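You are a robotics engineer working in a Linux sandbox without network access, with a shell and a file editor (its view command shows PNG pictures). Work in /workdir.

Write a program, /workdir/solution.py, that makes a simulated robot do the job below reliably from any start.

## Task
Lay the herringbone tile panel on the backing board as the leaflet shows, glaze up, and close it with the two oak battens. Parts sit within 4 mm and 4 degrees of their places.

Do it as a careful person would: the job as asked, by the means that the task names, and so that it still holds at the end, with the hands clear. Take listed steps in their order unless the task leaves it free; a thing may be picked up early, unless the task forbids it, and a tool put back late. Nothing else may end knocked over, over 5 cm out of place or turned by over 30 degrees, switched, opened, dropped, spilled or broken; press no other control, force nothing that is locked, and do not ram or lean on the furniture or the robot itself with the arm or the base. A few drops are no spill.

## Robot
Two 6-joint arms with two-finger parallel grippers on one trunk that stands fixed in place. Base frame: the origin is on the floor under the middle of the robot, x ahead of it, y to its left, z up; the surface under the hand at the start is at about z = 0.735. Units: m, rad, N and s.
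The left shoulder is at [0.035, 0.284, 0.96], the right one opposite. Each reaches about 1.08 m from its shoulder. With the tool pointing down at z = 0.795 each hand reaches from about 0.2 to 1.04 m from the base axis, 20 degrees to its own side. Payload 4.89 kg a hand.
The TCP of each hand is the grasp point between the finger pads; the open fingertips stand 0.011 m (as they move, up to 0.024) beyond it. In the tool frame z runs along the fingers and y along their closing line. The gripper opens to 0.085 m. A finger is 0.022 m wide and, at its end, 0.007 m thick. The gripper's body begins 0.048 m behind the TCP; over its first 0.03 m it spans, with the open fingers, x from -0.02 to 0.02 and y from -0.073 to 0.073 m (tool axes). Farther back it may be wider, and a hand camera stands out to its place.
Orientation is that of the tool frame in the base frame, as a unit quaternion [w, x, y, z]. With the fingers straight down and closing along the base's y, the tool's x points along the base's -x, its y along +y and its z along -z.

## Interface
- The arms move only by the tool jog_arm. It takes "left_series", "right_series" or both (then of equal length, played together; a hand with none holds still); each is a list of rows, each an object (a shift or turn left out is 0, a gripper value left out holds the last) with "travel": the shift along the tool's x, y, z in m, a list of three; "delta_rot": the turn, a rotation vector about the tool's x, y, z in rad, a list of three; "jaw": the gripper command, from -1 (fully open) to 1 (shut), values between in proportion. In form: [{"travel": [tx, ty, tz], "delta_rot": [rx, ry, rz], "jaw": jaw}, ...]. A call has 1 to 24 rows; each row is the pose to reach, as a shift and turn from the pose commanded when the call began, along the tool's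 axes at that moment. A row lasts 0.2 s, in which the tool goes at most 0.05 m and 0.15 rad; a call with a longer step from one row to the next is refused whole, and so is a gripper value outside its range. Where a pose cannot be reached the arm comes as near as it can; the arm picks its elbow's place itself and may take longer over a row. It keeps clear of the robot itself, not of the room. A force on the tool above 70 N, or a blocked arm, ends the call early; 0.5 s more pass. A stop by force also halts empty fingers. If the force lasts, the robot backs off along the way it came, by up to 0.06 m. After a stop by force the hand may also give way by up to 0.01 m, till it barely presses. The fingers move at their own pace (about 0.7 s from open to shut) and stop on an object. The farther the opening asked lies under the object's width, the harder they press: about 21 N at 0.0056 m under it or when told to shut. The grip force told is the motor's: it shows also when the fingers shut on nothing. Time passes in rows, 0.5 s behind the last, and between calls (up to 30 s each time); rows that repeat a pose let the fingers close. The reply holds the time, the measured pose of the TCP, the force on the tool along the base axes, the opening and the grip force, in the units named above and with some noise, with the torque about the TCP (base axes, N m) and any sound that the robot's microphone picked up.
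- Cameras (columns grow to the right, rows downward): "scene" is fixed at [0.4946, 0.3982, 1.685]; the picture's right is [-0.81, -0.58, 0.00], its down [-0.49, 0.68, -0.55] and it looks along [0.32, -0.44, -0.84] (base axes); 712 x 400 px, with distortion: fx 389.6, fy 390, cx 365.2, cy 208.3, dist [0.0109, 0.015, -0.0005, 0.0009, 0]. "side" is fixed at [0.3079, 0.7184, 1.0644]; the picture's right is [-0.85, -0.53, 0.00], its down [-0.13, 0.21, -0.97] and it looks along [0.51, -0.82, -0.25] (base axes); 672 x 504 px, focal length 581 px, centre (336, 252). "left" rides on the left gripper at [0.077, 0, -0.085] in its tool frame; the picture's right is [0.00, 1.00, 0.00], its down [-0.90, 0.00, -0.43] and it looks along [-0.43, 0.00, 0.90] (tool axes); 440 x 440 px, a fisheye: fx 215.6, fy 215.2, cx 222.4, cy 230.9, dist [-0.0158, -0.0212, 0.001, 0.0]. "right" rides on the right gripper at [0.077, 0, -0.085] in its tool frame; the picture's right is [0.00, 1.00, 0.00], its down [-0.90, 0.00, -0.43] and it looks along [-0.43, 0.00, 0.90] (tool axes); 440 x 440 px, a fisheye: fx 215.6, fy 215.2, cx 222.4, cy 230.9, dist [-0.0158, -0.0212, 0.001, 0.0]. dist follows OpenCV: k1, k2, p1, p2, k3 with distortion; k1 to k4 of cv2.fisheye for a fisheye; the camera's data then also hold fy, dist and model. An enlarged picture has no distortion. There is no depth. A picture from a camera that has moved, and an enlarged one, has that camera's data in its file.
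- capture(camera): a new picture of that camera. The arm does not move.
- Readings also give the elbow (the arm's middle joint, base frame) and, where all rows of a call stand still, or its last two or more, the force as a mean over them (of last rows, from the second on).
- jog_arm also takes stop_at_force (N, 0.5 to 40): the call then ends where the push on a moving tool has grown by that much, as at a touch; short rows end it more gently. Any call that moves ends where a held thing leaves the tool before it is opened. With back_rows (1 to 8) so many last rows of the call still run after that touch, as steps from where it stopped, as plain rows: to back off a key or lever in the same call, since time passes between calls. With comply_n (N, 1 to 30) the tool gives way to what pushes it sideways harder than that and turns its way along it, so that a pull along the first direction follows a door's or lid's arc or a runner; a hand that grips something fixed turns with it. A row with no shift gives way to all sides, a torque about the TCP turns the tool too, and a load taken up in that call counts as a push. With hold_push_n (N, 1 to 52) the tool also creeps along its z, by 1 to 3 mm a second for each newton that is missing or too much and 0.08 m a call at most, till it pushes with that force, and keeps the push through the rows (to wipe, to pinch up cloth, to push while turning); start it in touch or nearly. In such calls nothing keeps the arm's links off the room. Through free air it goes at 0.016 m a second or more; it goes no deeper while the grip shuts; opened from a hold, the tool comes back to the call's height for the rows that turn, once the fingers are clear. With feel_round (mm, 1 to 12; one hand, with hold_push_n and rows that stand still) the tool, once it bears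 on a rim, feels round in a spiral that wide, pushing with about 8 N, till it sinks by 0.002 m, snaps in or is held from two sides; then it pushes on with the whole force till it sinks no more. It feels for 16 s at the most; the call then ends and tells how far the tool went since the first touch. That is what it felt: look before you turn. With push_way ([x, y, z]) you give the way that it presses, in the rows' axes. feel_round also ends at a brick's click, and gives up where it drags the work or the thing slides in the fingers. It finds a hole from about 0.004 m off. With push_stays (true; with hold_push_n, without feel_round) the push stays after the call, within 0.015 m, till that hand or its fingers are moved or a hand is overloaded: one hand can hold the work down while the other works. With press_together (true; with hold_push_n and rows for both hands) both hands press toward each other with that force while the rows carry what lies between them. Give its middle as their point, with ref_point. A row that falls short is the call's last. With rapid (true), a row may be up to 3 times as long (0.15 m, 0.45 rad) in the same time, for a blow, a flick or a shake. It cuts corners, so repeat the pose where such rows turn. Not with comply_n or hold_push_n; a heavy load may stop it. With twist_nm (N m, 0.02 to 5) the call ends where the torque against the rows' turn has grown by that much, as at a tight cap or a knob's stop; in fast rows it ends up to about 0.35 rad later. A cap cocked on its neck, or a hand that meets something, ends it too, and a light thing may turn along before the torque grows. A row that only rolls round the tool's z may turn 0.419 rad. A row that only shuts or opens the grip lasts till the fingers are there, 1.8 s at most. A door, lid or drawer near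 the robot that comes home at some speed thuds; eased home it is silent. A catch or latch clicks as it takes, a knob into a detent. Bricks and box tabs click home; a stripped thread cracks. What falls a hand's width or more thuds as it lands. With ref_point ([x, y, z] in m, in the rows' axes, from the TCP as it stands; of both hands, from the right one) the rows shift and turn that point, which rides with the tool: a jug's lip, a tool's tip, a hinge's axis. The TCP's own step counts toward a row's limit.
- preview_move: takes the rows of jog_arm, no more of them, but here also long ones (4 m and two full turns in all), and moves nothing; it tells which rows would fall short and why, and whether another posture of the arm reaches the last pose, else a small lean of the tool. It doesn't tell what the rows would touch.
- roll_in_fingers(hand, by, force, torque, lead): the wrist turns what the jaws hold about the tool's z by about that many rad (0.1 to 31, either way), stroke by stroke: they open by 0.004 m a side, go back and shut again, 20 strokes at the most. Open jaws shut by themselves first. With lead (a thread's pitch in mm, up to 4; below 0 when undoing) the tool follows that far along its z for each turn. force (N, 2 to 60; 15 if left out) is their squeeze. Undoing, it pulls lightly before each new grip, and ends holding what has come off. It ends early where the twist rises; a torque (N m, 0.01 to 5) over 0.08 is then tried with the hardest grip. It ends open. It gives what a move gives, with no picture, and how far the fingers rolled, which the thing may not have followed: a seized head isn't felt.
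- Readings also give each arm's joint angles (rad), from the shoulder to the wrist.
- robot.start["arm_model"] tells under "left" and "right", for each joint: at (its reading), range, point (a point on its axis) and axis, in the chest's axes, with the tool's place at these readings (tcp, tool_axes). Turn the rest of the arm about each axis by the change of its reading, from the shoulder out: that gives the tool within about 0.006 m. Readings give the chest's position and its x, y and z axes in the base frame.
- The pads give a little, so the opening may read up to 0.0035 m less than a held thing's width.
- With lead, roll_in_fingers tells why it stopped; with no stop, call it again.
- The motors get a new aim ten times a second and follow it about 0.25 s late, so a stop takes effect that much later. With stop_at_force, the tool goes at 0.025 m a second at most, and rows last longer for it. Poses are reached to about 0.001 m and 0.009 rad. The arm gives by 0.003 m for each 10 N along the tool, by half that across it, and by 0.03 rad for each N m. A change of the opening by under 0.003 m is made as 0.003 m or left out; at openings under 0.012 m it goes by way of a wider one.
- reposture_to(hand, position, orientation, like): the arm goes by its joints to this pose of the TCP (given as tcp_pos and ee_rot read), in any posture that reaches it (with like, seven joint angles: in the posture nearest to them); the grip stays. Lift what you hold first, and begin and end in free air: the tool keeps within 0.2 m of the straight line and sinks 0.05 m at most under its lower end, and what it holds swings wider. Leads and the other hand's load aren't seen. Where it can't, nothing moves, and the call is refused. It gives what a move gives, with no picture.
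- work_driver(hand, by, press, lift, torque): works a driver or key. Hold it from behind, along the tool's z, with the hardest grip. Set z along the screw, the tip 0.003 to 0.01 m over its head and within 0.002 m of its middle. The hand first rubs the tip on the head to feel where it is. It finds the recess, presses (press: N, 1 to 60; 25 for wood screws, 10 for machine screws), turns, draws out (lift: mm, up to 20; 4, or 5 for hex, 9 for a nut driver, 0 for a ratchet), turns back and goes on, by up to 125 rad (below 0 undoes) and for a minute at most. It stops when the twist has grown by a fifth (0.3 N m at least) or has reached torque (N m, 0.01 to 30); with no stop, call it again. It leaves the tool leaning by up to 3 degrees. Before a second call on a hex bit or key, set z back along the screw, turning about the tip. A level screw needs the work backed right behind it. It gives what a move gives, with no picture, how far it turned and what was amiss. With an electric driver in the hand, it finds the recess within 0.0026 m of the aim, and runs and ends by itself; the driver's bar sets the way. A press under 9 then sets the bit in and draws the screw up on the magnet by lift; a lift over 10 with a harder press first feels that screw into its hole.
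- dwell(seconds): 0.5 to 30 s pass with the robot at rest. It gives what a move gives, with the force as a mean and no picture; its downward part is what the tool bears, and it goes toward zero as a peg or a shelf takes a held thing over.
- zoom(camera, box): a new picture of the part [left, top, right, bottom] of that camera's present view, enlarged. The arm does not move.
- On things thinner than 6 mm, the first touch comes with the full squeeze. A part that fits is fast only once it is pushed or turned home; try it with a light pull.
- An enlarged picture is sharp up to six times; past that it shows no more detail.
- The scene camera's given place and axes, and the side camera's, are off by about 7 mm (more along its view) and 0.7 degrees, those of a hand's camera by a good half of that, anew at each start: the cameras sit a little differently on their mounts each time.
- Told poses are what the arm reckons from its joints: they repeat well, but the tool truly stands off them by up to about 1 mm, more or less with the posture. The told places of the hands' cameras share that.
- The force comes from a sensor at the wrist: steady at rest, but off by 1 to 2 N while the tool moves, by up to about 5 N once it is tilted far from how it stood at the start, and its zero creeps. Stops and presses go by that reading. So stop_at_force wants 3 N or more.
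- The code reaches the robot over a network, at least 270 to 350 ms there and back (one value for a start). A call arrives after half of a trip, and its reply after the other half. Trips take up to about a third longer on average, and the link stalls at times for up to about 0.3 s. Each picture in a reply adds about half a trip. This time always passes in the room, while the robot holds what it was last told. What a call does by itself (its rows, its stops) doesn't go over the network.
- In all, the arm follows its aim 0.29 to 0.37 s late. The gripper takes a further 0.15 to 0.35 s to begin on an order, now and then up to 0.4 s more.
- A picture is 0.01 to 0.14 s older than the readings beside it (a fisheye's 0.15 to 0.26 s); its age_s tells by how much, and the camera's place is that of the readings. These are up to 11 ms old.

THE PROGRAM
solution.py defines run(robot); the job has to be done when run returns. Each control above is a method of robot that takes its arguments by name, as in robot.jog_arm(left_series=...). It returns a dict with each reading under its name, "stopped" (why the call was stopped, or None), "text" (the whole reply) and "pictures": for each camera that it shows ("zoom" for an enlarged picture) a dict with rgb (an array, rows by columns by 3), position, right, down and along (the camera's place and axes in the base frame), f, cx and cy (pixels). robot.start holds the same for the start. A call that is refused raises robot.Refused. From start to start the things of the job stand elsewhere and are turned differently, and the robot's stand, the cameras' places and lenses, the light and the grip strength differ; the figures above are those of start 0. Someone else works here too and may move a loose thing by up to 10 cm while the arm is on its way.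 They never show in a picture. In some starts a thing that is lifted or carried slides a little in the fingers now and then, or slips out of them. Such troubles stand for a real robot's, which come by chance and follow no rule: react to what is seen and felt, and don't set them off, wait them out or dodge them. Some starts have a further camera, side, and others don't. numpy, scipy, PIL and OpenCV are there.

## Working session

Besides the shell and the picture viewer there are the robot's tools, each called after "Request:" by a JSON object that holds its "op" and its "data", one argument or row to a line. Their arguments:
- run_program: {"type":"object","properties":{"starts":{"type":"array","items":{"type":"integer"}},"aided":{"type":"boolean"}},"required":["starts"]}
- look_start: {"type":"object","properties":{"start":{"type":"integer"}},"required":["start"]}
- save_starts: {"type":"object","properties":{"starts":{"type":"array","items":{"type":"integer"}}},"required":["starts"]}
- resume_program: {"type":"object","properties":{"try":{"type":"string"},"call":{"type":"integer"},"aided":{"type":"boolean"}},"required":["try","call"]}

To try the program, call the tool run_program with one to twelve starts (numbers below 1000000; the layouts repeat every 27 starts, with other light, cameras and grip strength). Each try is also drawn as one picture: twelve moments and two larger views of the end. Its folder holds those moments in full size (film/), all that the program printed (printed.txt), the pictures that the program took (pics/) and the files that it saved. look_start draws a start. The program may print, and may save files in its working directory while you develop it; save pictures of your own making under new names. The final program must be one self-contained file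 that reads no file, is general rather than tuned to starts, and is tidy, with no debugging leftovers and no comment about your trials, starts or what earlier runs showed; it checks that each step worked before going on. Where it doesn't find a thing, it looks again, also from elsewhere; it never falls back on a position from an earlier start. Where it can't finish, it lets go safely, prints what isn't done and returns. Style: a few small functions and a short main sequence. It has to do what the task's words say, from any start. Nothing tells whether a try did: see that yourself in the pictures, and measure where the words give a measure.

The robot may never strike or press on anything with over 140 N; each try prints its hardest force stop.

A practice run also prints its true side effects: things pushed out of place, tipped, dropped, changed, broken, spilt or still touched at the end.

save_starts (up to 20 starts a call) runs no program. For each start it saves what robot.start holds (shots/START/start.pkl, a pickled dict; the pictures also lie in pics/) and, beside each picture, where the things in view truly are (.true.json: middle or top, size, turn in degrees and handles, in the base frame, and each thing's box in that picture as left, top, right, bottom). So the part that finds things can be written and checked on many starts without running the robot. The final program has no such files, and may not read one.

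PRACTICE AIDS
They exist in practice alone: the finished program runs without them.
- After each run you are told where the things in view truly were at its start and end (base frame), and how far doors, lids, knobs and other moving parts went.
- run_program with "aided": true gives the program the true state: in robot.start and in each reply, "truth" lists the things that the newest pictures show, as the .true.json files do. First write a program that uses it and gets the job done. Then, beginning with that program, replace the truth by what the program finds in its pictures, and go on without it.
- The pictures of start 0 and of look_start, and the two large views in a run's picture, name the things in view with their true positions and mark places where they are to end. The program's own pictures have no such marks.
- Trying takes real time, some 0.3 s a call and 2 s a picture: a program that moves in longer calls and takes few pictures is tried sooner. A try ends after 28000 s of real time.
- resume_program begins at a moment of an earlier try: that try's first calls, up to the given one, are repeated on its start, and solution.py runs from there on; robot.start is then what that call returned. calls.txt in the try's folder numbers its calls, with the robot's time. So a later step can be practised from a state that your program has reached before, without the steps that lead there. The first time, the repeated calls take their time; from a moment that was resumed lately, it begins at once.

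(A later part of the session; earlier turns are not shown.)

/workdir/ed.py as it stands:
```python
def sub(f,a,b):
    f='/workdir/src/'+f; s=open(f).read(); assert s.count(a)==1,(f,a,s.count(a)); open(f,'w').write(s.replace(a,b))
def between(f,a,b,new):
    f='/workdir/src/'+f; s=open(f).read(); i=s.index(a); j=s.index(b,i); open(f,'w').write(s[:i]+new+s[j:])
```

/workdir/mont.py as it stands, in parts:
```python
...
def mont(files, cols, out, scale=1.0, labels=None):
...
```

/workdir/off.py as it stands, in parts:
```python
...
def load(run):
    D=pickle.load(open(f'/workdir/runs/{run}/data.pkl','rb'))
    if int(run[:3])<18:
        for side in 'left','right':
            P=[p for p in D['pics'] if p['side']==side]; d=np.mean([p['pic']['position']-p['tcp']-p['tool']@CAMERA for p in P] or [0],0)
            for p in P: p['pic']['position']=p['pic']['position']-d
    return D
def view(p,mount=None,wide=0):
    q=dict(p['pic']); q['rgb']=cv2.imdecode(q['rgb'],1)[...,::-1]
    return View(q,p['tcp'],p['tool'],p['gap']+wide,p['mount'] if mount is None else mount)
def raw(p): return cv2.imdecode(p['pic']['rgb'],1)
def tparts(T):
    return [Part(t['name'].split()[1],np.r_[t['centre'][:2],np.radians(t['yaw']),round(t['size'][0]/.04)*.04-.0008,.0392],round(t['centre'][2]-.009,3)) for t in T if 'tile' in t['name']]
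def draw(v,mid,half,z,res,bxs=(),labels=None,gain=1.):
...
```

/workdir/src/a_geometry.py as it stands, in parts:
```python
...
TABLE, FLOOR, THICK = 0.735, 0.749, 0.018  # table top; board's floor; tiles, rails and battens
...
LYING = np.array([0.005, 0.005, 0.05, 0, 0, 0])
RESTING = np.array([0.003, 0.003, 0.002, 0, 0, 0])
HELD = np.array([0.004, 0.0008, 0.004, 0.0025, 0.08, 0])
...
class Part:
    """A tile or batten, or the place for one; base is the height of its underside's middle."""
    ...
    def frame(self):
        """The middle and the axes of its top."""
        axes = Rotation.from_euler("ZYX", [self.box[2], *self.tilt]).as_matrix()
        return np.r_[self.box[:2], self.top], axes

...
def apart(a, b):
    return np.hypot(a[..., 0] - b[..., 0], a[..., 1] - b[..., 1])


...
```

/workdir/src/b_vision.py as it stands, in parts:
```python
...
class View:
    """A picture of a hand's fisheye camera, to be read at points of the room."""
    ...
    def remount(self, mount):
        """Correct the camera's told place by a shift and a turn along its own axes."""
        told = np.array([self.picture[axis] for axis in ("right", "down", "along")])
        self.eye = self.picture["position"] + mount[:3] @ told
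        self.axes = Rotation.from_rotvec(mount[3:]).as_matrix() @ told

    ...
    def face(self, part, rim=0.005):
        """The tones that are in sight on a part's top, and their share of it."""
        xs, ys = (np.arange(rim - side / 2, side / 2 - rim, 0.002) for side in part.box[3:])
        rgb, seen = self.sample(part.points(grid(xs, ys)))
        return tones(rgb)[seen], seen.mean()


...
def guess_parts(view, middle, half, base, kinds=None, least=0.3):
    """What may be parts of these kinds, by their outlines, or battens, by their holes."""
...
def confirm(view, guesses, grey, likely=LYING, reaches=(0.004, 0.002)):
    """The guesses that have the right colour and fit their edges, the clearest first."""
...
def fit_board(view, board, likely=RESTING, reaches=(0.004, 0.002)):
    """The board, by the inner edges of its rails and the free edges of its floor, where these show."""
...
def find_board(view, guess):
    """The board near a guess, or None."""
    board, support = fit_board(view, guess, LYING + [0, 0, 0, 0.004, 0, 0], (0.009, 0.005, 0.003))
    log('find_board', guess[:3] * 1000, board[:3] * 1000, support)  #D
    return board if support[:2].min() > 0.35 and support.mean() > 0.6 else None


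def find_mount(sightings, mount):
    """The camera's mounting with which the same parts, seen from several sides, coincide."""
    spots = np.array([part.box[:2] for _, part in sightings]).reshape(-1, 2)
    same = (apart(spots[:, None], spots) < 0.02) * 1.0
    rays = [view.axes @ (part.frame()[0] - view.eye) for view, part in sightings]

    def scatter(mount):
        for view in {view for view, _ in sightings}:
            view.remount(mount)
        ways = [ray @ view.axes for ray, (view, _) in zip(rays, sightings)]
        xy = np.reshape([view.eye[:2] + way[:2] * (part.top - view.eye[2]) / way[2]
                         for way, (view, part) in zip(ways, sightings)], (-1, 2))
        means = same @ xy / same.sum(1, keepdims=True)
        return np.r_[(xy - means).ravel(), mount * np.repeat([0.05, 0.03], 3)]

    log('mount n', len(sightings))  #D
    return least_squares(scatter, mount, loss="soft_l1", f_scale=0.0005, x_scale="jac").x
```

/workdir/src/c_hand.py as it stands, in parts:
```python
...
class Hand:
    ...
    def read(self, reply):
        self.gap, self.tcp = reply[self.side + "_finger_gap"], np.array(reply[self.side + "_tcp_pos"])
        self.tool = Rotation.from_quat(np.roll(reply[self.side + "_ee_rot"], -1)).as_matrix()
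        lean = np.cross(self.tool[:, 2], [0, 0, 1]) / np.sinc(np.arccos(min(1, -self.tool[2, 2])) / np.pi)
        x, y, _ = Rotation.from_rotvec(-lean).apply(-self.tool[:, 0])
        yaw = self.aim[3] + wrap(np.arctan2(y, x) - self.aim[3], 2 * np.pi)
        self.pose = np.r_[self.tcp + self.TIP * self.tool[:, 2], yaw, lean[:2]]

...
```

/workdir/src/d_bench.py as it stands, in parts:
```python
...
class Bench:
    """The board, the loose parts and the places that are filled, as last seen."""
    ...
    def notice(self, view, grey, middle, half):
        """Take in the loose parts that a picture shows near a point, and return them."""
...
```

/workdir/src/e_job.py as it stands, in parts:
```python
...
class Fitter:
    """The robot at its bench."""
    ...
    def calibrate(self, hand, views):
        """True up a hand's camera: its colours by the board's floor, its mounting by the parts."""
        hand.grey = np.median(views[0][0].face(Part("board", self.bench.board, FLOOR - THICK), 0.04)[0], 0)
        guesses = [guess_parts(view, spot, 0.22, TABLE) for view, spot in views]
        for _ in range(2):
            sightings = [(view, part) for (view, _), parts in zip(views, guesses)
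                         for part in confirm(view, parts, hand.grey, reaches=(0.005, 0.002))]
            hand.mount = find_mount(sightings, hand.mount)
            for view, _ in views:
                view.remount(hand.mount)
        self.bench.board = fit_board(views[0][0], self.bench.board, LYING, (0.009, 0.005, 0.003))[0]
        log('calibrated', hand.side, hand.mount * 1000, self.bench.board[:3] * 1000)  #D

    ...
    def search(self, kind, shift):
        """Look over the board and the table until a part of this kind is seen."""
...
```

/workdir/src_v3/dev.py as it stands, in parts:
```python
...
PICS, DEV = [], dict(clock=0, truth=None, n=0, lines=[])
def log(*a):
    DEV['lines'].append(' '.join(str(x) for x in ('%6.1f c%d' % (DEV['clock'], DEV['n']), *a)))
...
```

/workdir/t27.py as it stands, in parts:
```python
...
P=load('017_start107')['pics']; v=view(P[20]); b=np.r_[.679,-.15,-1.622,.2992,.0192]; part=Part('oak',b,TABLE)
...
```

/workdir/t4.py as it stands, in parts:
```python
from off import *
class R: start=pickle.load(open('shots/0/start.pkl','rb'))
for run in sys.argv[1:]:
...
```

```bash
cd /workdir; cat > t28.py <<'EOF'
from off import *
class R: start=pickle.load(open('shots/0/start.pkl','rb'))
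for run,side in [a.split(':') for a in sys.argv[1:]]:
    D=load(run); P=D['pics']; V=[view(p,np.zeros(6)) for p in P[:24]]
    first=next(i for i,p in enumerate(P) if p['side']=='left')-9
    idx=range(first,first+9) if side=='r' else range(first+9,first+18)
    vs=[V[i] for i in idx]; board=D['stock'][0]
    grey=np.median(vs[0].face(Part("board", board, FLOOR - THICK), 0.04)[0], 0)
    guesses=[guess_parts(v,v.tcp[:2],0.22,TABLE) for v in vs]
    sight=[(v,p) for v,g in zip(vs,guesses) for p in confirm(v,g,grey,reaches=(0.005,0.002))]
    print(run,side,len(sight),[len(g) for g in guesses])
    for v,p in sorted(sight,key=lambda s:(round(s[1].box[0]/.03),s[1].box[1])): print('  ',vs.index(v),p.kind,p.box[:3]*1000)
    print(find_mount(sight,np.zeros(6))*1000)
EOF
python t28.py 018_start118:r 018_start119:l 018_start111:l
```

```text
018_start118 r 55 [18, 12, 28, 40, 28, 32, 43, 44, 46]
   1 ('oak', 20) [  613.7  -116.1 -1542.8]
   0 ('oak', 20) [  613.4  -115.7 -1542.3]
   0 ('oak', 30) [  672.1   -79.5 -1635.5]
   1 ('oak', 30) [  672.9   -79.3 -1636.3]
   6 ('green', 12) [ 689.1 -375.    68.4]
   7 ('green', 12) [ 694.6 -370.5   74.7]
   2 ('green', 12) [ 680.7 -368.5   66.6]
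   1 ('green', 12) [ 680.  -368.5   69.9]
   8 ('green', 12) [ 688.1 -360.5   61.3]
   7 ('cream', 12) [ 698.7 -300.3 3044.5]
   1 ('cream', 12) [ 683.5 -298.4 3043.4]
   0 ('cream', 12) [ 683.8 -298.1 3044.6]
   2 ('cream', 12) [ 684.1 -298.  3042.5]
   8 ('cream', 12) [ 691.6 -289.9 3045.3]
   6 ('green', 12) [ 718.5 -481.5 2300.8]
   7 ('green', 12) [ 724.1 -477.4 2287.7]
   3 ('green', 12) [ 711.1 -474.8 2299.1]
   2 ('green', 12) [ 710.4 -474.7 2289.8]
   8 ('green', 12) [ 717.2 -465.8 2291.1]
   3 ('green', 4) [ 721.3 -365.6  102.7]
   6 ('cream', 8) [ 814.1 -314.2   76.9]
   7 ('cream', 8) [ 820.2 -309.3   76.4]
   3 ('cream', 8) [ 806.4 -306.8   74.1]
   0 ('cream', 8) [ 805.  -306.8   77.6]
   5 ('cream', 8) [ 806.1 -306.7   72. ]
   8 ('cream', 8) [ 813.1 -298.8   74.9]
   6 ('green', 4) [ 866.1 -505.7  669.3]
   7 ('green', 4) [ 872.3 -502.   671. ]
   3 ('green', 4) [ 858.5 -499.3  669.7]
   4 ('green', 4) [ 858.7 -498.9  664.4]
   5 ('green', 4) [ 858.2 -497.6  667.7]
   8 ('green', 4) [ 865.  -491.4  655.1]
   3 ('green', 8) [ 879.7 -406.5   52.9]
   4 ('green', 8) [ 879.5 -406.3   51.2]
   5 ('green', 8) [ 879.  -405.7   54.2]
   6 ('green', 8) [ 887.2 -413.4   51.5]
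   7 ('green', 8) [ 893.5 -408.5   53.7]
   8 ('green', 8) [ 886.1 -398.8   40.9]
   6 ('cream', 4) [ 895.7 -337.6 1418.9]
   7 ('cream', 4) [ 901.9 -332.5 1427.5]
   2 ('cream', 4) [ 887.3 -330.7 1428.7]
   3 ('cream', 4) [ 888.3 -330.2 1425.1]
   4 ('cream', 4) [ 888.  -330.1 1429.9]
   5 ('cream', 4) [ 887.4 -330.  1431.3]
   0 ('cream', 4) [ 886.2 -329.8 1420.1]
   8 ('cream', 4) [ 895.3 -322.1 1425.2]
   6 ('cream', 4) [ 974.4 -345.4  974. ]
   4 ('cream', 4) [ 967.1 -338.   976.7]
   3 ('cream', 4) [ 967.8 -337.9  969.1]
   5 ('cream', 4) [ 966.2 -337.6  978.5]
   7 ('cream', 4) [ 980.8 -340.1  978.7]
   8 ('cream', 4) [ 975.5 -330.1  977.7]
   4 ('cream', 4) [1046.1 -321.6  641.9]
   3 ('cream', 4) [1047.1 -321.4  652. ]
   5 ('cream', 4) [1045.2 -321.   641.4]
[2.  6.  3.1 2.7 4.  4.7]
018_start119 l 28 [14, 27, 32, 38, 12, 29, 38, 32, 42]
   1 ('cream', 8) [ 622.2 -124.5  -24. ]
   0 ('oak', 20) [  620.     19.8 -1410.1]
   1 ('oak', 20) [  618.2    20.4 -1409.7]
   1 ('green', 8) [671.4 287.4  17.9]
   2 ('green', 8) [673.1 290.   10.9]
   0 ('oak', 30) [  685.4    -4.5 -1572.8]
   1 ('oak', 30) [  684.3    -3.7 -1569.7]
   1 ('cream', 12) [ 686.3  218.4 2928.5]
   8 ('cream', 12) [ 696.8  229.7 2930.4]
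   7 ('cream', 12) [ 684.   238.1 2930. ]
   8 ('green', 8) [683.1 297.8  16.4]
   2 ('green', 12) [728.9 347.4  13.3]
   2 ('cream', 8) [ 823.9  282.5 2973.5]
   6 ('cream', 8) [ 817.3  292.3 2984.2]
   7 ('cream', 8) [ 821.3  298.7 2979.5]
   5 ('green', 12) [826.5 204.4  52.6]
   5 ('cream', 8) [ 826.5  281.1 2977.4]
   3 ('cream', 8) [ 826.2  282.  2981.1]
   8 ('cream', 8) [ 834.9  289.9 2982.4]
   5 ('cream', 4) [ 841.8  362.9 1025.1]
   3 ('cream', 4) [ 841.   364.1 1027.8]
   2 ('cream', 4) [ 838.6  364.4 1027.9]
   4 ('cream', 4) [ 843.2  364.7 1029.5]
   8 ('cream', 4) [ 849.8  371.7 1025.6]
   6 ('cream', 4) [ 832.1  374.  1034.6]
   7 ('cream', 4) [ 836.6  380.3 1024.7]
   5 ('green', 4) [1015.7  302.8  541.3]
   3 ('green', 4) [1015.9  303.7  541.8]
[ 9.2  1.3 -2.9 -0.1  1.  -0.8]
018_start111 l 9 [9, 21, 44, 39, 22, 28, 46, 41, 42]
   1 ('cream', 12) [644.6 178.8 102.1]
   8 ('cream', 12) [659.6 194.5 101.5]
   0 ('oak', 30) [  689.4  -104.1 -1573.2]
   1 ('oak', 30) [  684.9  -103.4 -1568.1]
   0 ('cream', 12) [ 687.7  104.9 3074.5]
   8 ('green', 4) [737.5 270.9  71.6]
   3 ('cream', 4) [972.3 180.9 573.4]
   5 ('cream', 4) [975.5 177.2 573.9]
   4 ('cream', 4) [978.  183.1 586.8]
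[ -0.2   3.7 -10.1  -2.7  -1.    2.1]
```

```bash
cd /workdir; grep -n -E "MISHAP|CARRY|PLACE" runs/018_start115/log.txt | sed -n 1,200p | grep -B2 -A2 MISHAP | head -50; n=$(grep -n MISHAP runs/018_start115/log.txt | head -1 | cut -d: -f1); sed -n $((n-12)),$((n+3))p runs/018_start115/log.txt | cut -c1-230;  n=$(grep -n MISHAP runs/018_start115/log.txt | tail -1 | cut -d: -f1); sed -n $((n-6)),$((n+24))p runs/018_start115/log.txt | cut -c1-230
```

```text
160: 305.5 c123 PLACE 2 ('green', 12)
161: 305.5 c123 CARRY left ('green', 12) [839.  267.5   2.1] -> [ 876.3  130.2 1571. ] 0.749
168: 318.3 c128 MISHAP the fingers met something
175: 325.3 c133 CARRY left ('green', 12) [838.9 267.4   0.8] -> [ 875.6  130.1 1571.4] 0.749
182: 338.0 c138 MISHAP the fingers met something
190: 347.1 c144 CARRY left ('green', 12) [839.  267.5   0.6] -> [ 875.6  130.5 1571.1] 0.749
197: 360.9 c149 MISHAP the fingers met something
204: 367.7 c154 CARRY left ('green', 12) [839.1 267.4   0.2] -> [ 875.2  130.1 1571.1] 0.749
211: 380.1 c159 MISHAP the fingers met something
218: 386.8 c164 CARRY left ('green', 12) [839.1 267.6   0.4] -> [ 875.1  130.1 1570.3] 0.749
225: 398.7 c169 MISHAP the fingers met something
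232: 405.6 c174 CARRY left ('green', 12) [839.  267.5  -1.6] -> [ 875.3  129.9 1570.7] 0.749
239: 417.7 c179 MISHAP the fingers met something
246: 424.6 c184 CARRY left ('green', 12) [839.2 267.5  -2. ] -> [ 875.6  130.2 1571. ] 0.749
253: 437.5 c189 MISHAP the fingers met something
260: 444.7 c194 CARRY left ('green', 12) [839.1 267.2  -0.4] -> [ 875.7  130.3 1571.6] 0.749
267: 457.5 c199 MISHAP the fingers met something
274: 465.1 c204 CARRY left ('green', 12) [838.9 267.1  -2.3] -> [ 875.2  130.3 1570.8] 0.749
281: 478.3 c209 MISHAP the fingers met something
288: 485.6 c214 CARRY left ('green', 12) [838.8 267.4  -0.9] -> [ 875.6  130.1 1570.9] 0.749
326: 543.7 c242 PLACE 3 ('green', 8)
--
414: 686.1 c307 CARRY right ('cream', 4) [ 824.9 -341.  1093.3] -> [629.4 -91.    0. ] 0.735
430: 720.4 c320 CARRY left ('cream', 4) [629.4 -91.    0. ] -> [766.9 163.   -0.5] 0.749
440: 740.3 c328 MISHAP the fingers met something
452: 762.4 c338 CARRY left ('cream', 4) [647.2 -66.    6.8] -> [767.1 163.    0.9] 0.749
480: 809.8 c359 PLACE 6 ('cream', 8)
 305.5 c122    mv l [919.8  99.4 861.8] err [-0.2  0.4 -0.6 -3.3 -4.3  1.1] yaw -0.36 lean 0.10 gap 0.085 0.0851 f [0.4, -1.3, 0.7] q3 0.45 
 305.5 c123    pic 31
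 305.5 c123 board [850.3  55.2   0.3] [0.8 0.8 0.7 0.8] part moved [-0.2  1.  -4.9] [1. 1. 1. 1.] ['green']
 305.5 c123 OFF ('green', 12) [-0.1  1.  -4.4] 
 305.5 c123 PLACE 2 ('green', 12)
 305.5 c123 CARRY left ('green', 12) [839.  267.5   2.1] -> [ 876.3  130.2 1571. ] 0.749
 308.1 c124    mv l [838.9 267.5 833.8] err [-0.1 -0.1  0.8 -2.1 -6.  -0. ] yaw 0.00 lean 0.00 gap 0.085 0.0851 f [0.0, -0.7, 0.5] q3 1.10 
 308.1 c125    pic 32
 308.1 c125 found ('green', 12) [ 0.1 -0.3] 0.08
 311.6 c126    mv l [839.4 267.5 787.2] err [ 0.3  0.2  0.2  1.8  4.  -2. ] yaw -0.00 lean 0.00 gap 0.048 0.0481 f [1.0, -0.3, 0.7] q3 1.14 
 316.7 c127    mv l [838.8 267.5 744. ] err [-0.5  0.1  7.   0.7  3.6 -0.8] yaw -0.00 lean 0.00 gap None 0.0485 f [0.1, -0.8, 1.5] q3 1.16 touch
 318.3 c128    mv l [838.7 267.4 744. ] err [-0.1 -0.1  7.   0.   0.   0. ] yaw -0.00 lean 0.01 gap None 0.0485 f [-0.6, -0.8, 1.7] q3 1.16 touch
 318.3 c128 MISHAP the fingers met something
 319.7 c129    mv l [839.3 267.7 806.7] err [ 0.6  0.3 -0.3  0.  -2.  -0. ] yaw -0.00 lean 0.01 gap None 0.0481 f [-0.1, -0.4, -0.2] q3 1.12 
 322.2 c130    mv l [851.1  55.7 933.3] err [ 0.8  0.5  0.3 -0.   0.   2. ] yaw 0.00 lean 0.00 gap 0.085 0.0851 f [-0.2, -0.5, 0.4] q3 0.43 
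 322.2 c131    pic 33
 730.9 c324    mv l [630.2 -90.5 832.8] err [ 0.8  0.5 -0.2 -6.  -0.  -2. ] yaw 0.00 lean 0.00 gap 0.085 0.0847 f [0.0, -0.3, -0.6] q3 1.23 
 730.9 c325    pic 77
 730.9 c325 found ('cream', 4) [ 0.7 -0.5] 0.08
 734.4 c326    mv l [629.6 -91.5 786.7] err [-0.5  0.  -0.3 -4.  -0.  -2. ] yaw -0.00 lean 0.00 gap 0.0552 0.0548 f [0.0, -0.6, -0.1] q3 1.26 
 738.9 c327    mv l [630.2 -91.6 749. ] err [ 0.4 -0.  12.  -1.6  2.  -0.8] yaw -0.00 lean 0.00 gap None 0.0551 f [1.0, -1.0, 0.6] q3 1.28 touch
 740.3 c328    mv l [630.2 -91.6 749. ] err [ 0.  0. 12.  0.  0.  0.] yaw -0.01 lean 0.00 gap None 0.0551 f [1.1, -1.0, 0.3] q3 1.28 touch
 740.3 c328 MISHAP the fingers met something
 741.8 c329    mv l [629.9 -91.5 807. ] err [-0.4  0.   0.   0.  -4.  -2. ] yaw -0.01 lean 0.00 gap None 0.0548 f [-0.3, -0.9, -0.8] q3 1.25 
 744.4 c330    mv l [848.5  56.8 931.9] err [-1.3  1.8 -1.1  4.  -2.  -2. ] yaw 0.00 lean 0.00 gap 0.085 0.0847 f [-0.6, -1.3, -0.9] q3 0.48 
 745.6 c331    mv l [849.3  56.1 932.4] err [-0.5  1.1 -0.6  4.   0.  -2. ] yaw 0.00 lean 0.00 gap 0.085 0.0847 f [-0.9, -0.9, -1.3] q3 0.47 
 745.6 c332    pic 78
 745.6 c332 same_board [850.2  55.1   0.9] [0.5 0.9 0.9 0.8]
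 748.6 c333    mv l [630.1 -91.5 904.2] err [-0.2  0.1  1.2 -0.9  0.7  1.9] yaw -0.73 lean 0.00 gap 0.085 0.0847 f [0.1, -1.0, -0.6] q3 1.14 
 748.6 c334    pic 79
 754.5 c335    mv l [630.4 -91.8 903.6] err [ 0.2 -0.3  0.6  3.7 -0.9  3.9] yaw 0.47 lean 0.00 gap 0.085 0.0847 f [0.4, -0.5, -0.6] q3 1.14 
 754.5 c336    pic 80
 762.4 c337    mv l [630.7 -91.7 902.8] err [ 0.5 -0.2 -0.2 -2.2  3.3  2.3] yaw -1.93 lean 0.00 gap 0.085 0.0847 f [0.3, -1.2, 0.0] q3 1.14 
 762.4 c338    pic 81
 762.4 c338 CARRY left ('cream', 4) [647.2 -66.    6.8] -> [767.1 163.    0.9] 0.749
 769.4 c339    mv l [647.6 -66.5 833.4] err [ 0.4 -0.5  0.4  1.2 -0.   2. ] yaw 0.01 lean 0.00 gap 0.085 0.0847 f [-0.9, -1.5, -0.9] q3 1.24 
 769.4 c340    pic 82
 769.4 c340 found ('cream', 4) [-0.1 -0.3] 0.08
 773.1 c341    mv l [646.7 -66.  786.7] err [-0.4  0.2 -0.3 -0.1 -2.  -2. ] yaw 0.01 lean 0.00 gap 0.0543 0.054 f [0.2, -1.3, -0.3] q3 1.28 
 778.2 c342    mv l [647.1 -66.4 737.1] err [ 0.3 -0.3  0.1 -2.  -0.8 -0.8] yaw 0.01 lean 0.00 gap None 0.054 f [-0.2, -0.2, 0.0] q3 1.30 
 780.6 c343    mv l [647.  -66.4 737.2] err [ 0.2 -0.3  0.2 -2.  -0.8 -0.8] yaw 0.01 lean 0.00 gap 0 0.0392 f [-0.1, -0.4, 0.2] q3 1.30 
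 784.0 c344    mv l [646.4 -66.1 786.8] err [-0.4 -0.  -0.2 -2.  -0.8 -0.8] yaw 0.01 lean 0.00 gap None 0.0392 f [-0.7, -1.0, -1.4] q3 1.28 
 786.4 c345    mv l [767.2 162.7 786.4] err [ 0.1 -0.4 -0.6  3.1 -6.  -0. ] yaw 0.00 lean 0.00 gap None 0.0392 f [-0.2, -1.8, -0.7] q3 1.32 
 786.4 c346    pic 83
 786.4 c346 held [-0.2  0.1  1.5] rise -0.8 pitch 0.046 [1. 1. 1.]
 788.3 c347    mv l [767.2 162.5 786.3] err [-0.2 -0.5 -0.3  2.3 -6.  -0. ] yaw 0.00 lean 0.00 gap None 0.0392 f [0.0, -1.8, -0.8] q3 1.32 
 792.7 c348    mv l [767.5 162.4 751.2] err [ 0.2 -0.3  3.5  0.9 -2.4 -0. ] yaw 0.00 lean 0.00 gap None 0.0392 f [-0.3, -1.3, 0.2] q3 1.33 touch
```

```bash
cd /workdir; sed -n 288,300p runs/018_start115/log.txt | cut -c1-200; python - <<'EOF'
from off import *
D=load('018_start115'); P=D['pics']
mont([raw(P[32]),raw(P[33]),draw(view(P[32]),[.839,.267],.11,TABLE+THICK,.0005), raw(P[77]), raw(P[79])],3,'v/a.png')
EOF
```

```text
 485.6 c214 CARRY left ('green', 12) [838.8 267.4  -0.9] -> [ 875.6  130.1 1570.9] 0.749
 488.6 c215    mv l [838.8 267.4 833.6] err [-0.   0.   0.6 -1.1  2.   4. ] yaw -0.00 lean 0.00 gap 0.085 0.0851 f [-0.5, -0.4, 0.5] q3 1.10 
 488.6 c216    pic 59
 488.6 c216 found ('green', 12) [0.6 0. ] 0.08
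 492.1 c217    mv l [839.2 267.1 786.6] err [-0.2 -0.3 -0.4 -3.4  2.   4. ] yaw -0.00 lean 0.00 gap 0.0482 0.0485 f [-0.2, -1.1, 0.6] q3 1.13 
 497.2 c218    mv l [838.9 267.3 736.9] err [-0.4  0.1 -0.1 -1.4  0.8  1.6] yaw -0.00 lean 0.00 gap None 0.0485 f [-0.5, -0.7, 0.8] q3 1.16 
 499.8 c219    mv l [838.8 267.4 736.8] err [-0.5  0.1 -0.2 -1.4  2.8  1.6] yaw -0.00 lean 0.00 gap 0 0.0392 f [-0.1, -1.0, 0.3] q3 1.16 
 503.0 c220    mv l [839.1 267.4 786.8] err [-0.2  0.2 -0.2 -1.4  0.8  1.6] yaw -0.00 lean 0.00 gap None 0.0392 f [0.3, -1.3, -1.5] q3 1.13 
 506.4 c221    mv l [876.  130.  786.9] err [ 0.4 -0.1 -0.1  5.5 -2.8 -5.7] yaw -1.57 lean 0.00 gap None 0.0392 f [-0.9, -0.2, -1.8] q3 0.76 
 506.4 c222    pic 60
 506.4 c222 held [-0.1 -0.3  0.7] rise 0.9 pitch -0.002 [0.8 1.  0.8]
 508.3 c223    mv l [876.  130.5 787.5] err [ 0.1  0.8  0.6 -0.4  1.4  1.4] yaw -1.57 lean 0.00 gap None 0.0392 f [-0.4, -0.2, -1.6] q3 0.74 
 512.7 c224    mv l [876.3 129.9 751. ] err [ 0.4 -0.4  5.8 -0.1  2.  -0.9] yaw -1.57 lean 0.00 gap None 0.0392 f [0.1, -0.4, 0.2] q3 0.76 touch
```

View /workdir/v/a.png

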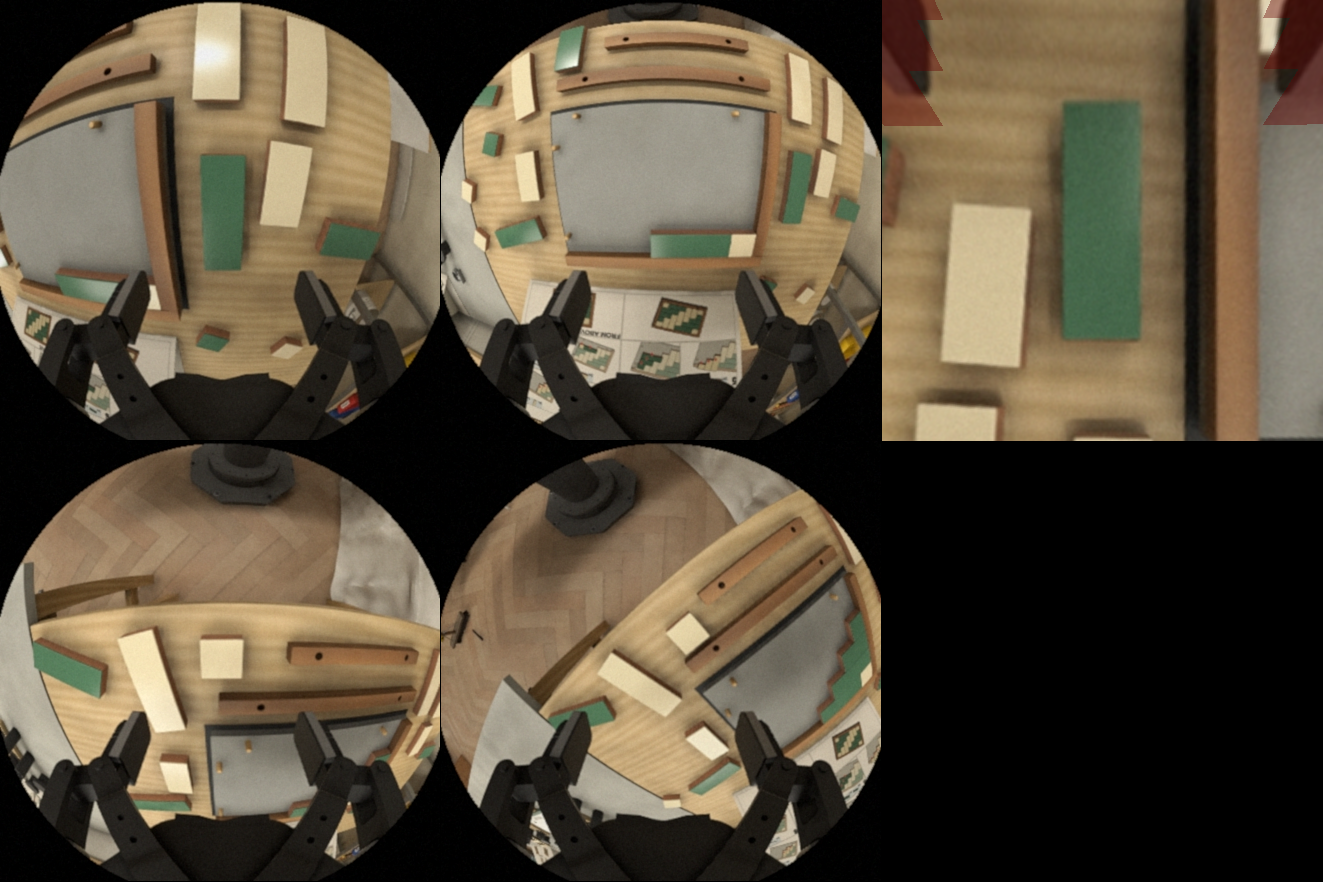

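```bash
cd /workdir; cat > t29.py <<'EOF'
import glob,re
for f in sorted(glob.glob('runs/01[4-8]*/log.txt')):
    L=open(f).read().split('\n')
    for i,l in enumerate(L):
        if ' found ' in l and i+2<len(L):
            j=i+1
            while j<len(L) and 'mv' in L[j] and 'gap None' not in L[j]: j+=1
            m=re.search(r'gap (0\.\d+) ',L[j-1])
            if m and 'mv' in L[j]:
                w=.0192 if 'oak' in l else .0392; room=(float(m.group(1))-w)*1000
                z=re.search(r'\[\s*(\S+)\s+(\S+)\s+(\S+?)\s*\] err',L[j])
                if room<12 or 'touch' in L[j]: print(f[5:17],l.split('found')[1][:14],'room %.1f'%room,z.groups(),'touch' in L[j])
EOF
python t29.py
```

```text
014_start100  ('cream', 12) room 11.4 ('683.7', '-268.2', '737.1') False
014_start101  ('cream', 4)  room 14.7 ('822.5', '-246.3', '749.2') True
014_start102  ('green', 12) room 16.0 ('665.6', '204.3', '748.7') True
016_start104  ('oak', 30) [ room 11.1 ('672.9', '-37.1', '743.7') False
018_start110  ('green', 4)  room 11.7 ('943.', '269.2', '736.8') False
018_start114  ('green', 8)  room 11.6 ('830.5', '-316.9', '737.') False
018_start115  ('cream', 4)  room 10.3 ('750.7', '-142.2', '738.5') False
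018_start115  ('green', 12) room 8.8 ('838.8', '267.5', '744.') True
018_start115  ('green', 12) room 8.8 ('839.3', '267.2', '744.') True
018_start115  ('green', 12) room 8.7 ('839.5', '268.', '744.1') True
018_start115  ('green', 12) room 8.8 ('839.3', '267.4', '744.2') True
018_start115  ('green', 12) room 9.0 ('838.7', '267.8', '744.1') True
018_start115  ('green', 12) room 8.8 ('838.4', '268.', '744.3') True
018_start115  ('green', 12) room 8.8 ('839.4', '267.9', '744.3') True
018_start115  ('green', 12) room 8.8 ('839.9', '267.8', '744.3') True
018_start115  ('green', 12) room 8.8 ('839.1', '267.3', '744.3') True
018_start115  ('green', 12) room 9.0 ('838.9', '267.3', '736.9') False
018_start115  ('cream', 4)  room 16.0 ('630.2', '-91.6', '749.') True
018_start118  ('cream', 4)  room 16.0 ('887.8', '-328.8', '749.3') True
018_start118  ('green', 4)  room 10.7 ('653.1', '105.3', '737.6') False
018_start119  ('green', 12) room 16.0 ('828.5', '202.9', '756.4') True
018_start119  ('green', 12) room 16.0 ('827.7', '203.6', '756.4') True
018_start119  ('green', 12) room 16.0 ('828.', '203.2', '756.2') True
018_start119  ('green', 12) room 16.0 ('828.2', '203.', '756.1') True
018_start119  ('green', 12) room 16.0 ('827.7', '203.3', '756.4') True
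018_start119  ('green', 12) room 16.0 ('827.7', '203.7', '756.3') True
018_start119  ('green', 12) room 16.0 ('827.9', '203.4', '756.3') True
018_start119  ('green', 12) room 16.0 ('828.', '203.5', '756.3') True
018_start119  ('green', 12) room 16.0 ('827.9', '202.9', '756.4') True
018_start119  ('green', 12) room 16.0 ('828.3', '203.6', '756.1') True
018_start119  ('green', 12) room 16.0 ('828.1', '203.3', '756.3') True
018_start119  ('green', 12) room 16.0 ('824.1', '202.8', '756.4') True
018_start119  ('green', 12) room 16.0 ('827.9', '203.6', '756.4') True
018_start119  ('green', 12) room 16.0 ('827.8', '203.', '756.3') True
018_start119  ('green', 12) room 16.0 ('828.', '202.9', '756.6') True
018_start119  ('green', 12) room 16.0 ('827.5', '203.6', '756.3') True
018_start119  ('green', 12) room 16.0 ('828.2', '202.9', '756.5') True
018_start119  ('green', 12) room 16.0 ('824.1', '202.9', '756.5') True
018_start119  ('green', 12) room 16.0 ('828.', '203.', '756.2') True
018_start119  ('green', 12) room 16.0 ('828.2', '203.5', '756.3') True
018_start119  ('green', 12) room 16.0 ('824.3', '203.', '756.1') True
018_start119  ('green', 12) room 16.0 ('827.9', '203.3', '756.6') True
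018_start119  ('green', 12) room 16.0 ('824.', '202.6', '756.4') True
018_start119  ('green', 12) room 16.0 ('827.6', '203.2', '756.3') True
018_start119  ('green', 12) room 16.0 ('825.3', '203.3', '756.3') True
018_start119  ('green', 12) room 16.0 ('828.1', '203.', '756.4') True
018_start119  ('green', 12) room 16.0 ('824.5', '203.3', '756.1') True
018_start119  ('green', 12) room 16.0 ('827.7', '202.7', '756.6') True
018_start119  ('green', 12) room 16.0 ('828.4', '203.5', '756.4') True
018_start119  ('green', 12) room 16.0 ('827.6', '203.4', '756.3') True
```

```bash
cd /workdir; cp -r src src_v4
python - <<'EOF'
from ed import *
between('e_job.py','        guesses = [guess_parts(view, spot, 0.22, TABLE) for view, spot in views]','        self.bench.board = fit_board(views[0][0]','''        for likely in ROUGHLY, LYING, LYING:
            last = hand.mount
            sightings = [(view, part) for view, spot in views
                         for part in confirm(view, guess_parts(view, spot, 0.22, TABLE), hand.grey, likely, (0.005, 0.002))]
            hand.mount, scatter = find_mount(sightings, last)
            log('mount', len(sightings), len(scatter), hand.mount * 1000, np.percentile(scatter, [50, 90]) * 1000 if len(scatter) else '')  #D
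            for view, _ in views:
                view.remount(hand.mount)
''')
sub('a_geometry.py','RESTING = ','ROUGHLY = np.array([0.005, 0.005, 0.05, 0.005, 0, 0])\nRESTING = ')
sub('b_vision.py','LYING + [0, 0, 0, 0.004, 0, 0]','ROUGHLY')
s=open('src/b_vision.py').read(); i=s.index('def find_mount')
s=s[:i]+'''def find_mount(sightings, mount):
    """The camera's mounting with which parts that were seen from several sides coincide, and how nearly."""
    spots = np.reshape([part.box for _, part in sightings], (-1, 5))
    same = (apart(spots[:, None], spots) < 0.03) & (spots[:, None, 3] == spots[:, 3])
    rays = [view.axes @ (part.frame()[0] - view.eye) for view, part in sightings]

    def scatter(mount):
        for view in {view for view, _ in sightings}:
            view.remount(mount)
        ways = [ray @ view.axes for ray, (view, _) in zip(rays, sightings)]
        xy = np.reshape([view.eye[:2] + way[:2] * (TABLE + THICK - view.eye[2]) / way[2]
                         for way, (view, _) in zip(ways, sightings)], (-1, 2))
        return (xy - same @ xy / same.sum(1, keepdims=True))[same.sum(1) > 1]

    mount = least_squares(lambda mount: np.r_[scatter(mount).ravel(), mount * np.repeat([0.05, 0.03], 3)],
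                          mount, loss="soft_l1", f_scale=0.0005, x_scale="jac").x
    return mount, np.hypot(*scatter(mount).T)
'''
open('src/b_vision.py','w').write(s)
EOF
cat > t30.py <<'EOF'
from off import *
import json
class R: start=pickle.load(open('shots/0/start.pkl','rb'))
def truth(run):
    n=int(run.split('start')[1])%27
    T={}
    for f in glob.glob(f'shots/{n}/pics/*.true.json'):
        J=json.load(open(f)); J=J if isinstance(J,list) else J.get('things',J)
        for t in J: T[t['name']]=t
    return tparts(T.values())
def perturbed(p,m):
    v=view(p,m); q=dict(v.picture); q['position']=v.eye; q['right'],q['down'],q['along']=v.axes
    return View(q,p['tcp'],p['tool'],p['gap'],np.zeros(6))
if __name__=='__main__':
  amp=float(sys.argv[1]); rng=np.random.default_rng(int(amp*10))
  for run in sys.argv[2:]:
    D=load(run); P=D['pics']; T=truth(run)
    first=next(i for i,p in enumerate(P) if p['side']=='left')-9
    f=Fitter(R); f.bench=b=Bench(D['stock'][0].copy())
    for h,idx in zip(f.hands,(range(first,first+9),range(first+9,first+18))):
        m=rng.normal(size=6)*[.003,.003,.005,.006,.006,.006]*amp
        vs=[(perturbed(P[i],m),P[i]['tcp'][:2]) for i in idx]; DEV['lines'].clear(); t=time.time(); f.calibrate(h,vs); t=time.time()-t
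        b.loose=[]
        for v,s in vs: b.notice(v,h.grey,s,.22)
        err=np.array([(p.box-t.box)[:2]*1000 for t in T for p in b.loose if apart(t.box,p.box)<.02 and p.kind==t.kind]or[[0,0]])
        print(run,h.side,'added',m*1000,'board',b.board[:3]*1000,len(err),'err',err.mean(0),abs(err).max(0),'%.0fs'%t)
        for l in DEV['lines'][:-1]: print('     ',l[10:])
        sys.stdout.flush()
EOF
ls shots/10 shots/10/pics; python t30.py 0 018_start118 018_start119 018_start111
```

```text
shots/10:
pics
start.pkl

shots/10/pics:
000_left.json
000_left.png
000_left.true.json
000_right.json
000_right.png
000_right.true.json
000_scene.json
000_scene.png
000_scene.true.json
000_side.json
000_side.png
000_side.true.json
018_start118 right added [ 0. -0.  0.  0. -0.  0.] board [849.2 -95.4   1.3] 1 err [ 0.1 -0.5] [0.1 0.5] 17s
      mount 55 54 [2.1 6.1 3.2 2.3 4.3 4.9] [0.4 0.6]
      mount 53 52 [2.  5.7 3.  3.8 4.2 4.7] [0.4 0.6]
      mount 53 52 [2.1 5.7 3.  4.  4.2 4.7] [0.4 0.6]
018_start118 left added [ 0.  0. -0. -0. -0.  0.] board [848.7 -95.4  -2.8] 5 err [-0.4 -0.7] [1.1 1. ] 16s
      mount 46 45 [-1.8 -1.8 -3.6  3.3 -2.7  3.9] [0.2 0.4]
      mount 47 45 [-2.1 -2.1 -3.5  4.3 -3.9  3.5] [0.2 0.4]
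      mount 45 45 [-2.1 -2.1 -3.5  4.5 -4.   3.5] [0.2 0.4]
018_start119 right added [-0. -0. -0. -0. -0. -0.] board [849.1   5.3   1.3] 1 err [-0.3  0.3] [0.3 0.3] 15s
      mount 47 47 [ 2.1 -2.8  3.7 -8.6 -4.8  0.3] [0.2 0.4]
      mount 50 50 [ 2.2 -2.9  3.6 -7.8 -4.6  0.3] [0.2 0.4]
      mount 51 51 [ 2.1 -3.   3.5 -7.6 -4.7  0.4] [0.3 0.4]
018_start119 left added [ 0.  0. -0.  0. -0.  0.] board [849.3   5.7  -2.4] 5 err [-0.4  0.4] [0.9 0.6] 17s
      mount 50 48 [ 8.7  1.6 -3.1 -0.9 -0.8 -1.7] [0.2 0.4]
      mount 48 47 [ 8.6  1.4 -3.  -0.4 -1.  -1.9] [0.2 0.4]
      mount 48 47 [ 8.6  1.4 -3.  -0.3 -1.1 -1.9] [0.2 0.4]
018_start111 right added [ 0.  0. -0. -0. -0.  0.] board [849.2 -95.1   2.1] 1 err [-0.4  0.3] [0.4 0.3] 16s
      mount 52 51 [-3.6 -0.2 -2.6 -7.2  1.6 -1.3] [0.2 0.4]
      mount 55 53 [-3.4 -0.4 -2.6 -6.4  2.  -1.1] [0.2 0.5]
      mount 54 52 [-3.4 -0.3 -2.6 -6.9  2.1 -1.1] [0.2 0.4]
018_start111 left added [-0. -0. -0.  0.  0.  0.] board [849.6 -94.5   1. ] 5 err [-0.6 -0. ] [0.9 0.4] 15s
      mount 42 40 [  4.3   2.4 -10.4  -4.3  -6.5   1. ] [0.2 0.3]
      mount 47 47 [  4.2   2.2 -10.4  -3.4  -6.7   0.4] [0.2 0.3]
      mount 47 47 [  4.2   2.2 -10.4  -3.4  -6.8   0.4] [0.2 0.3]
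```

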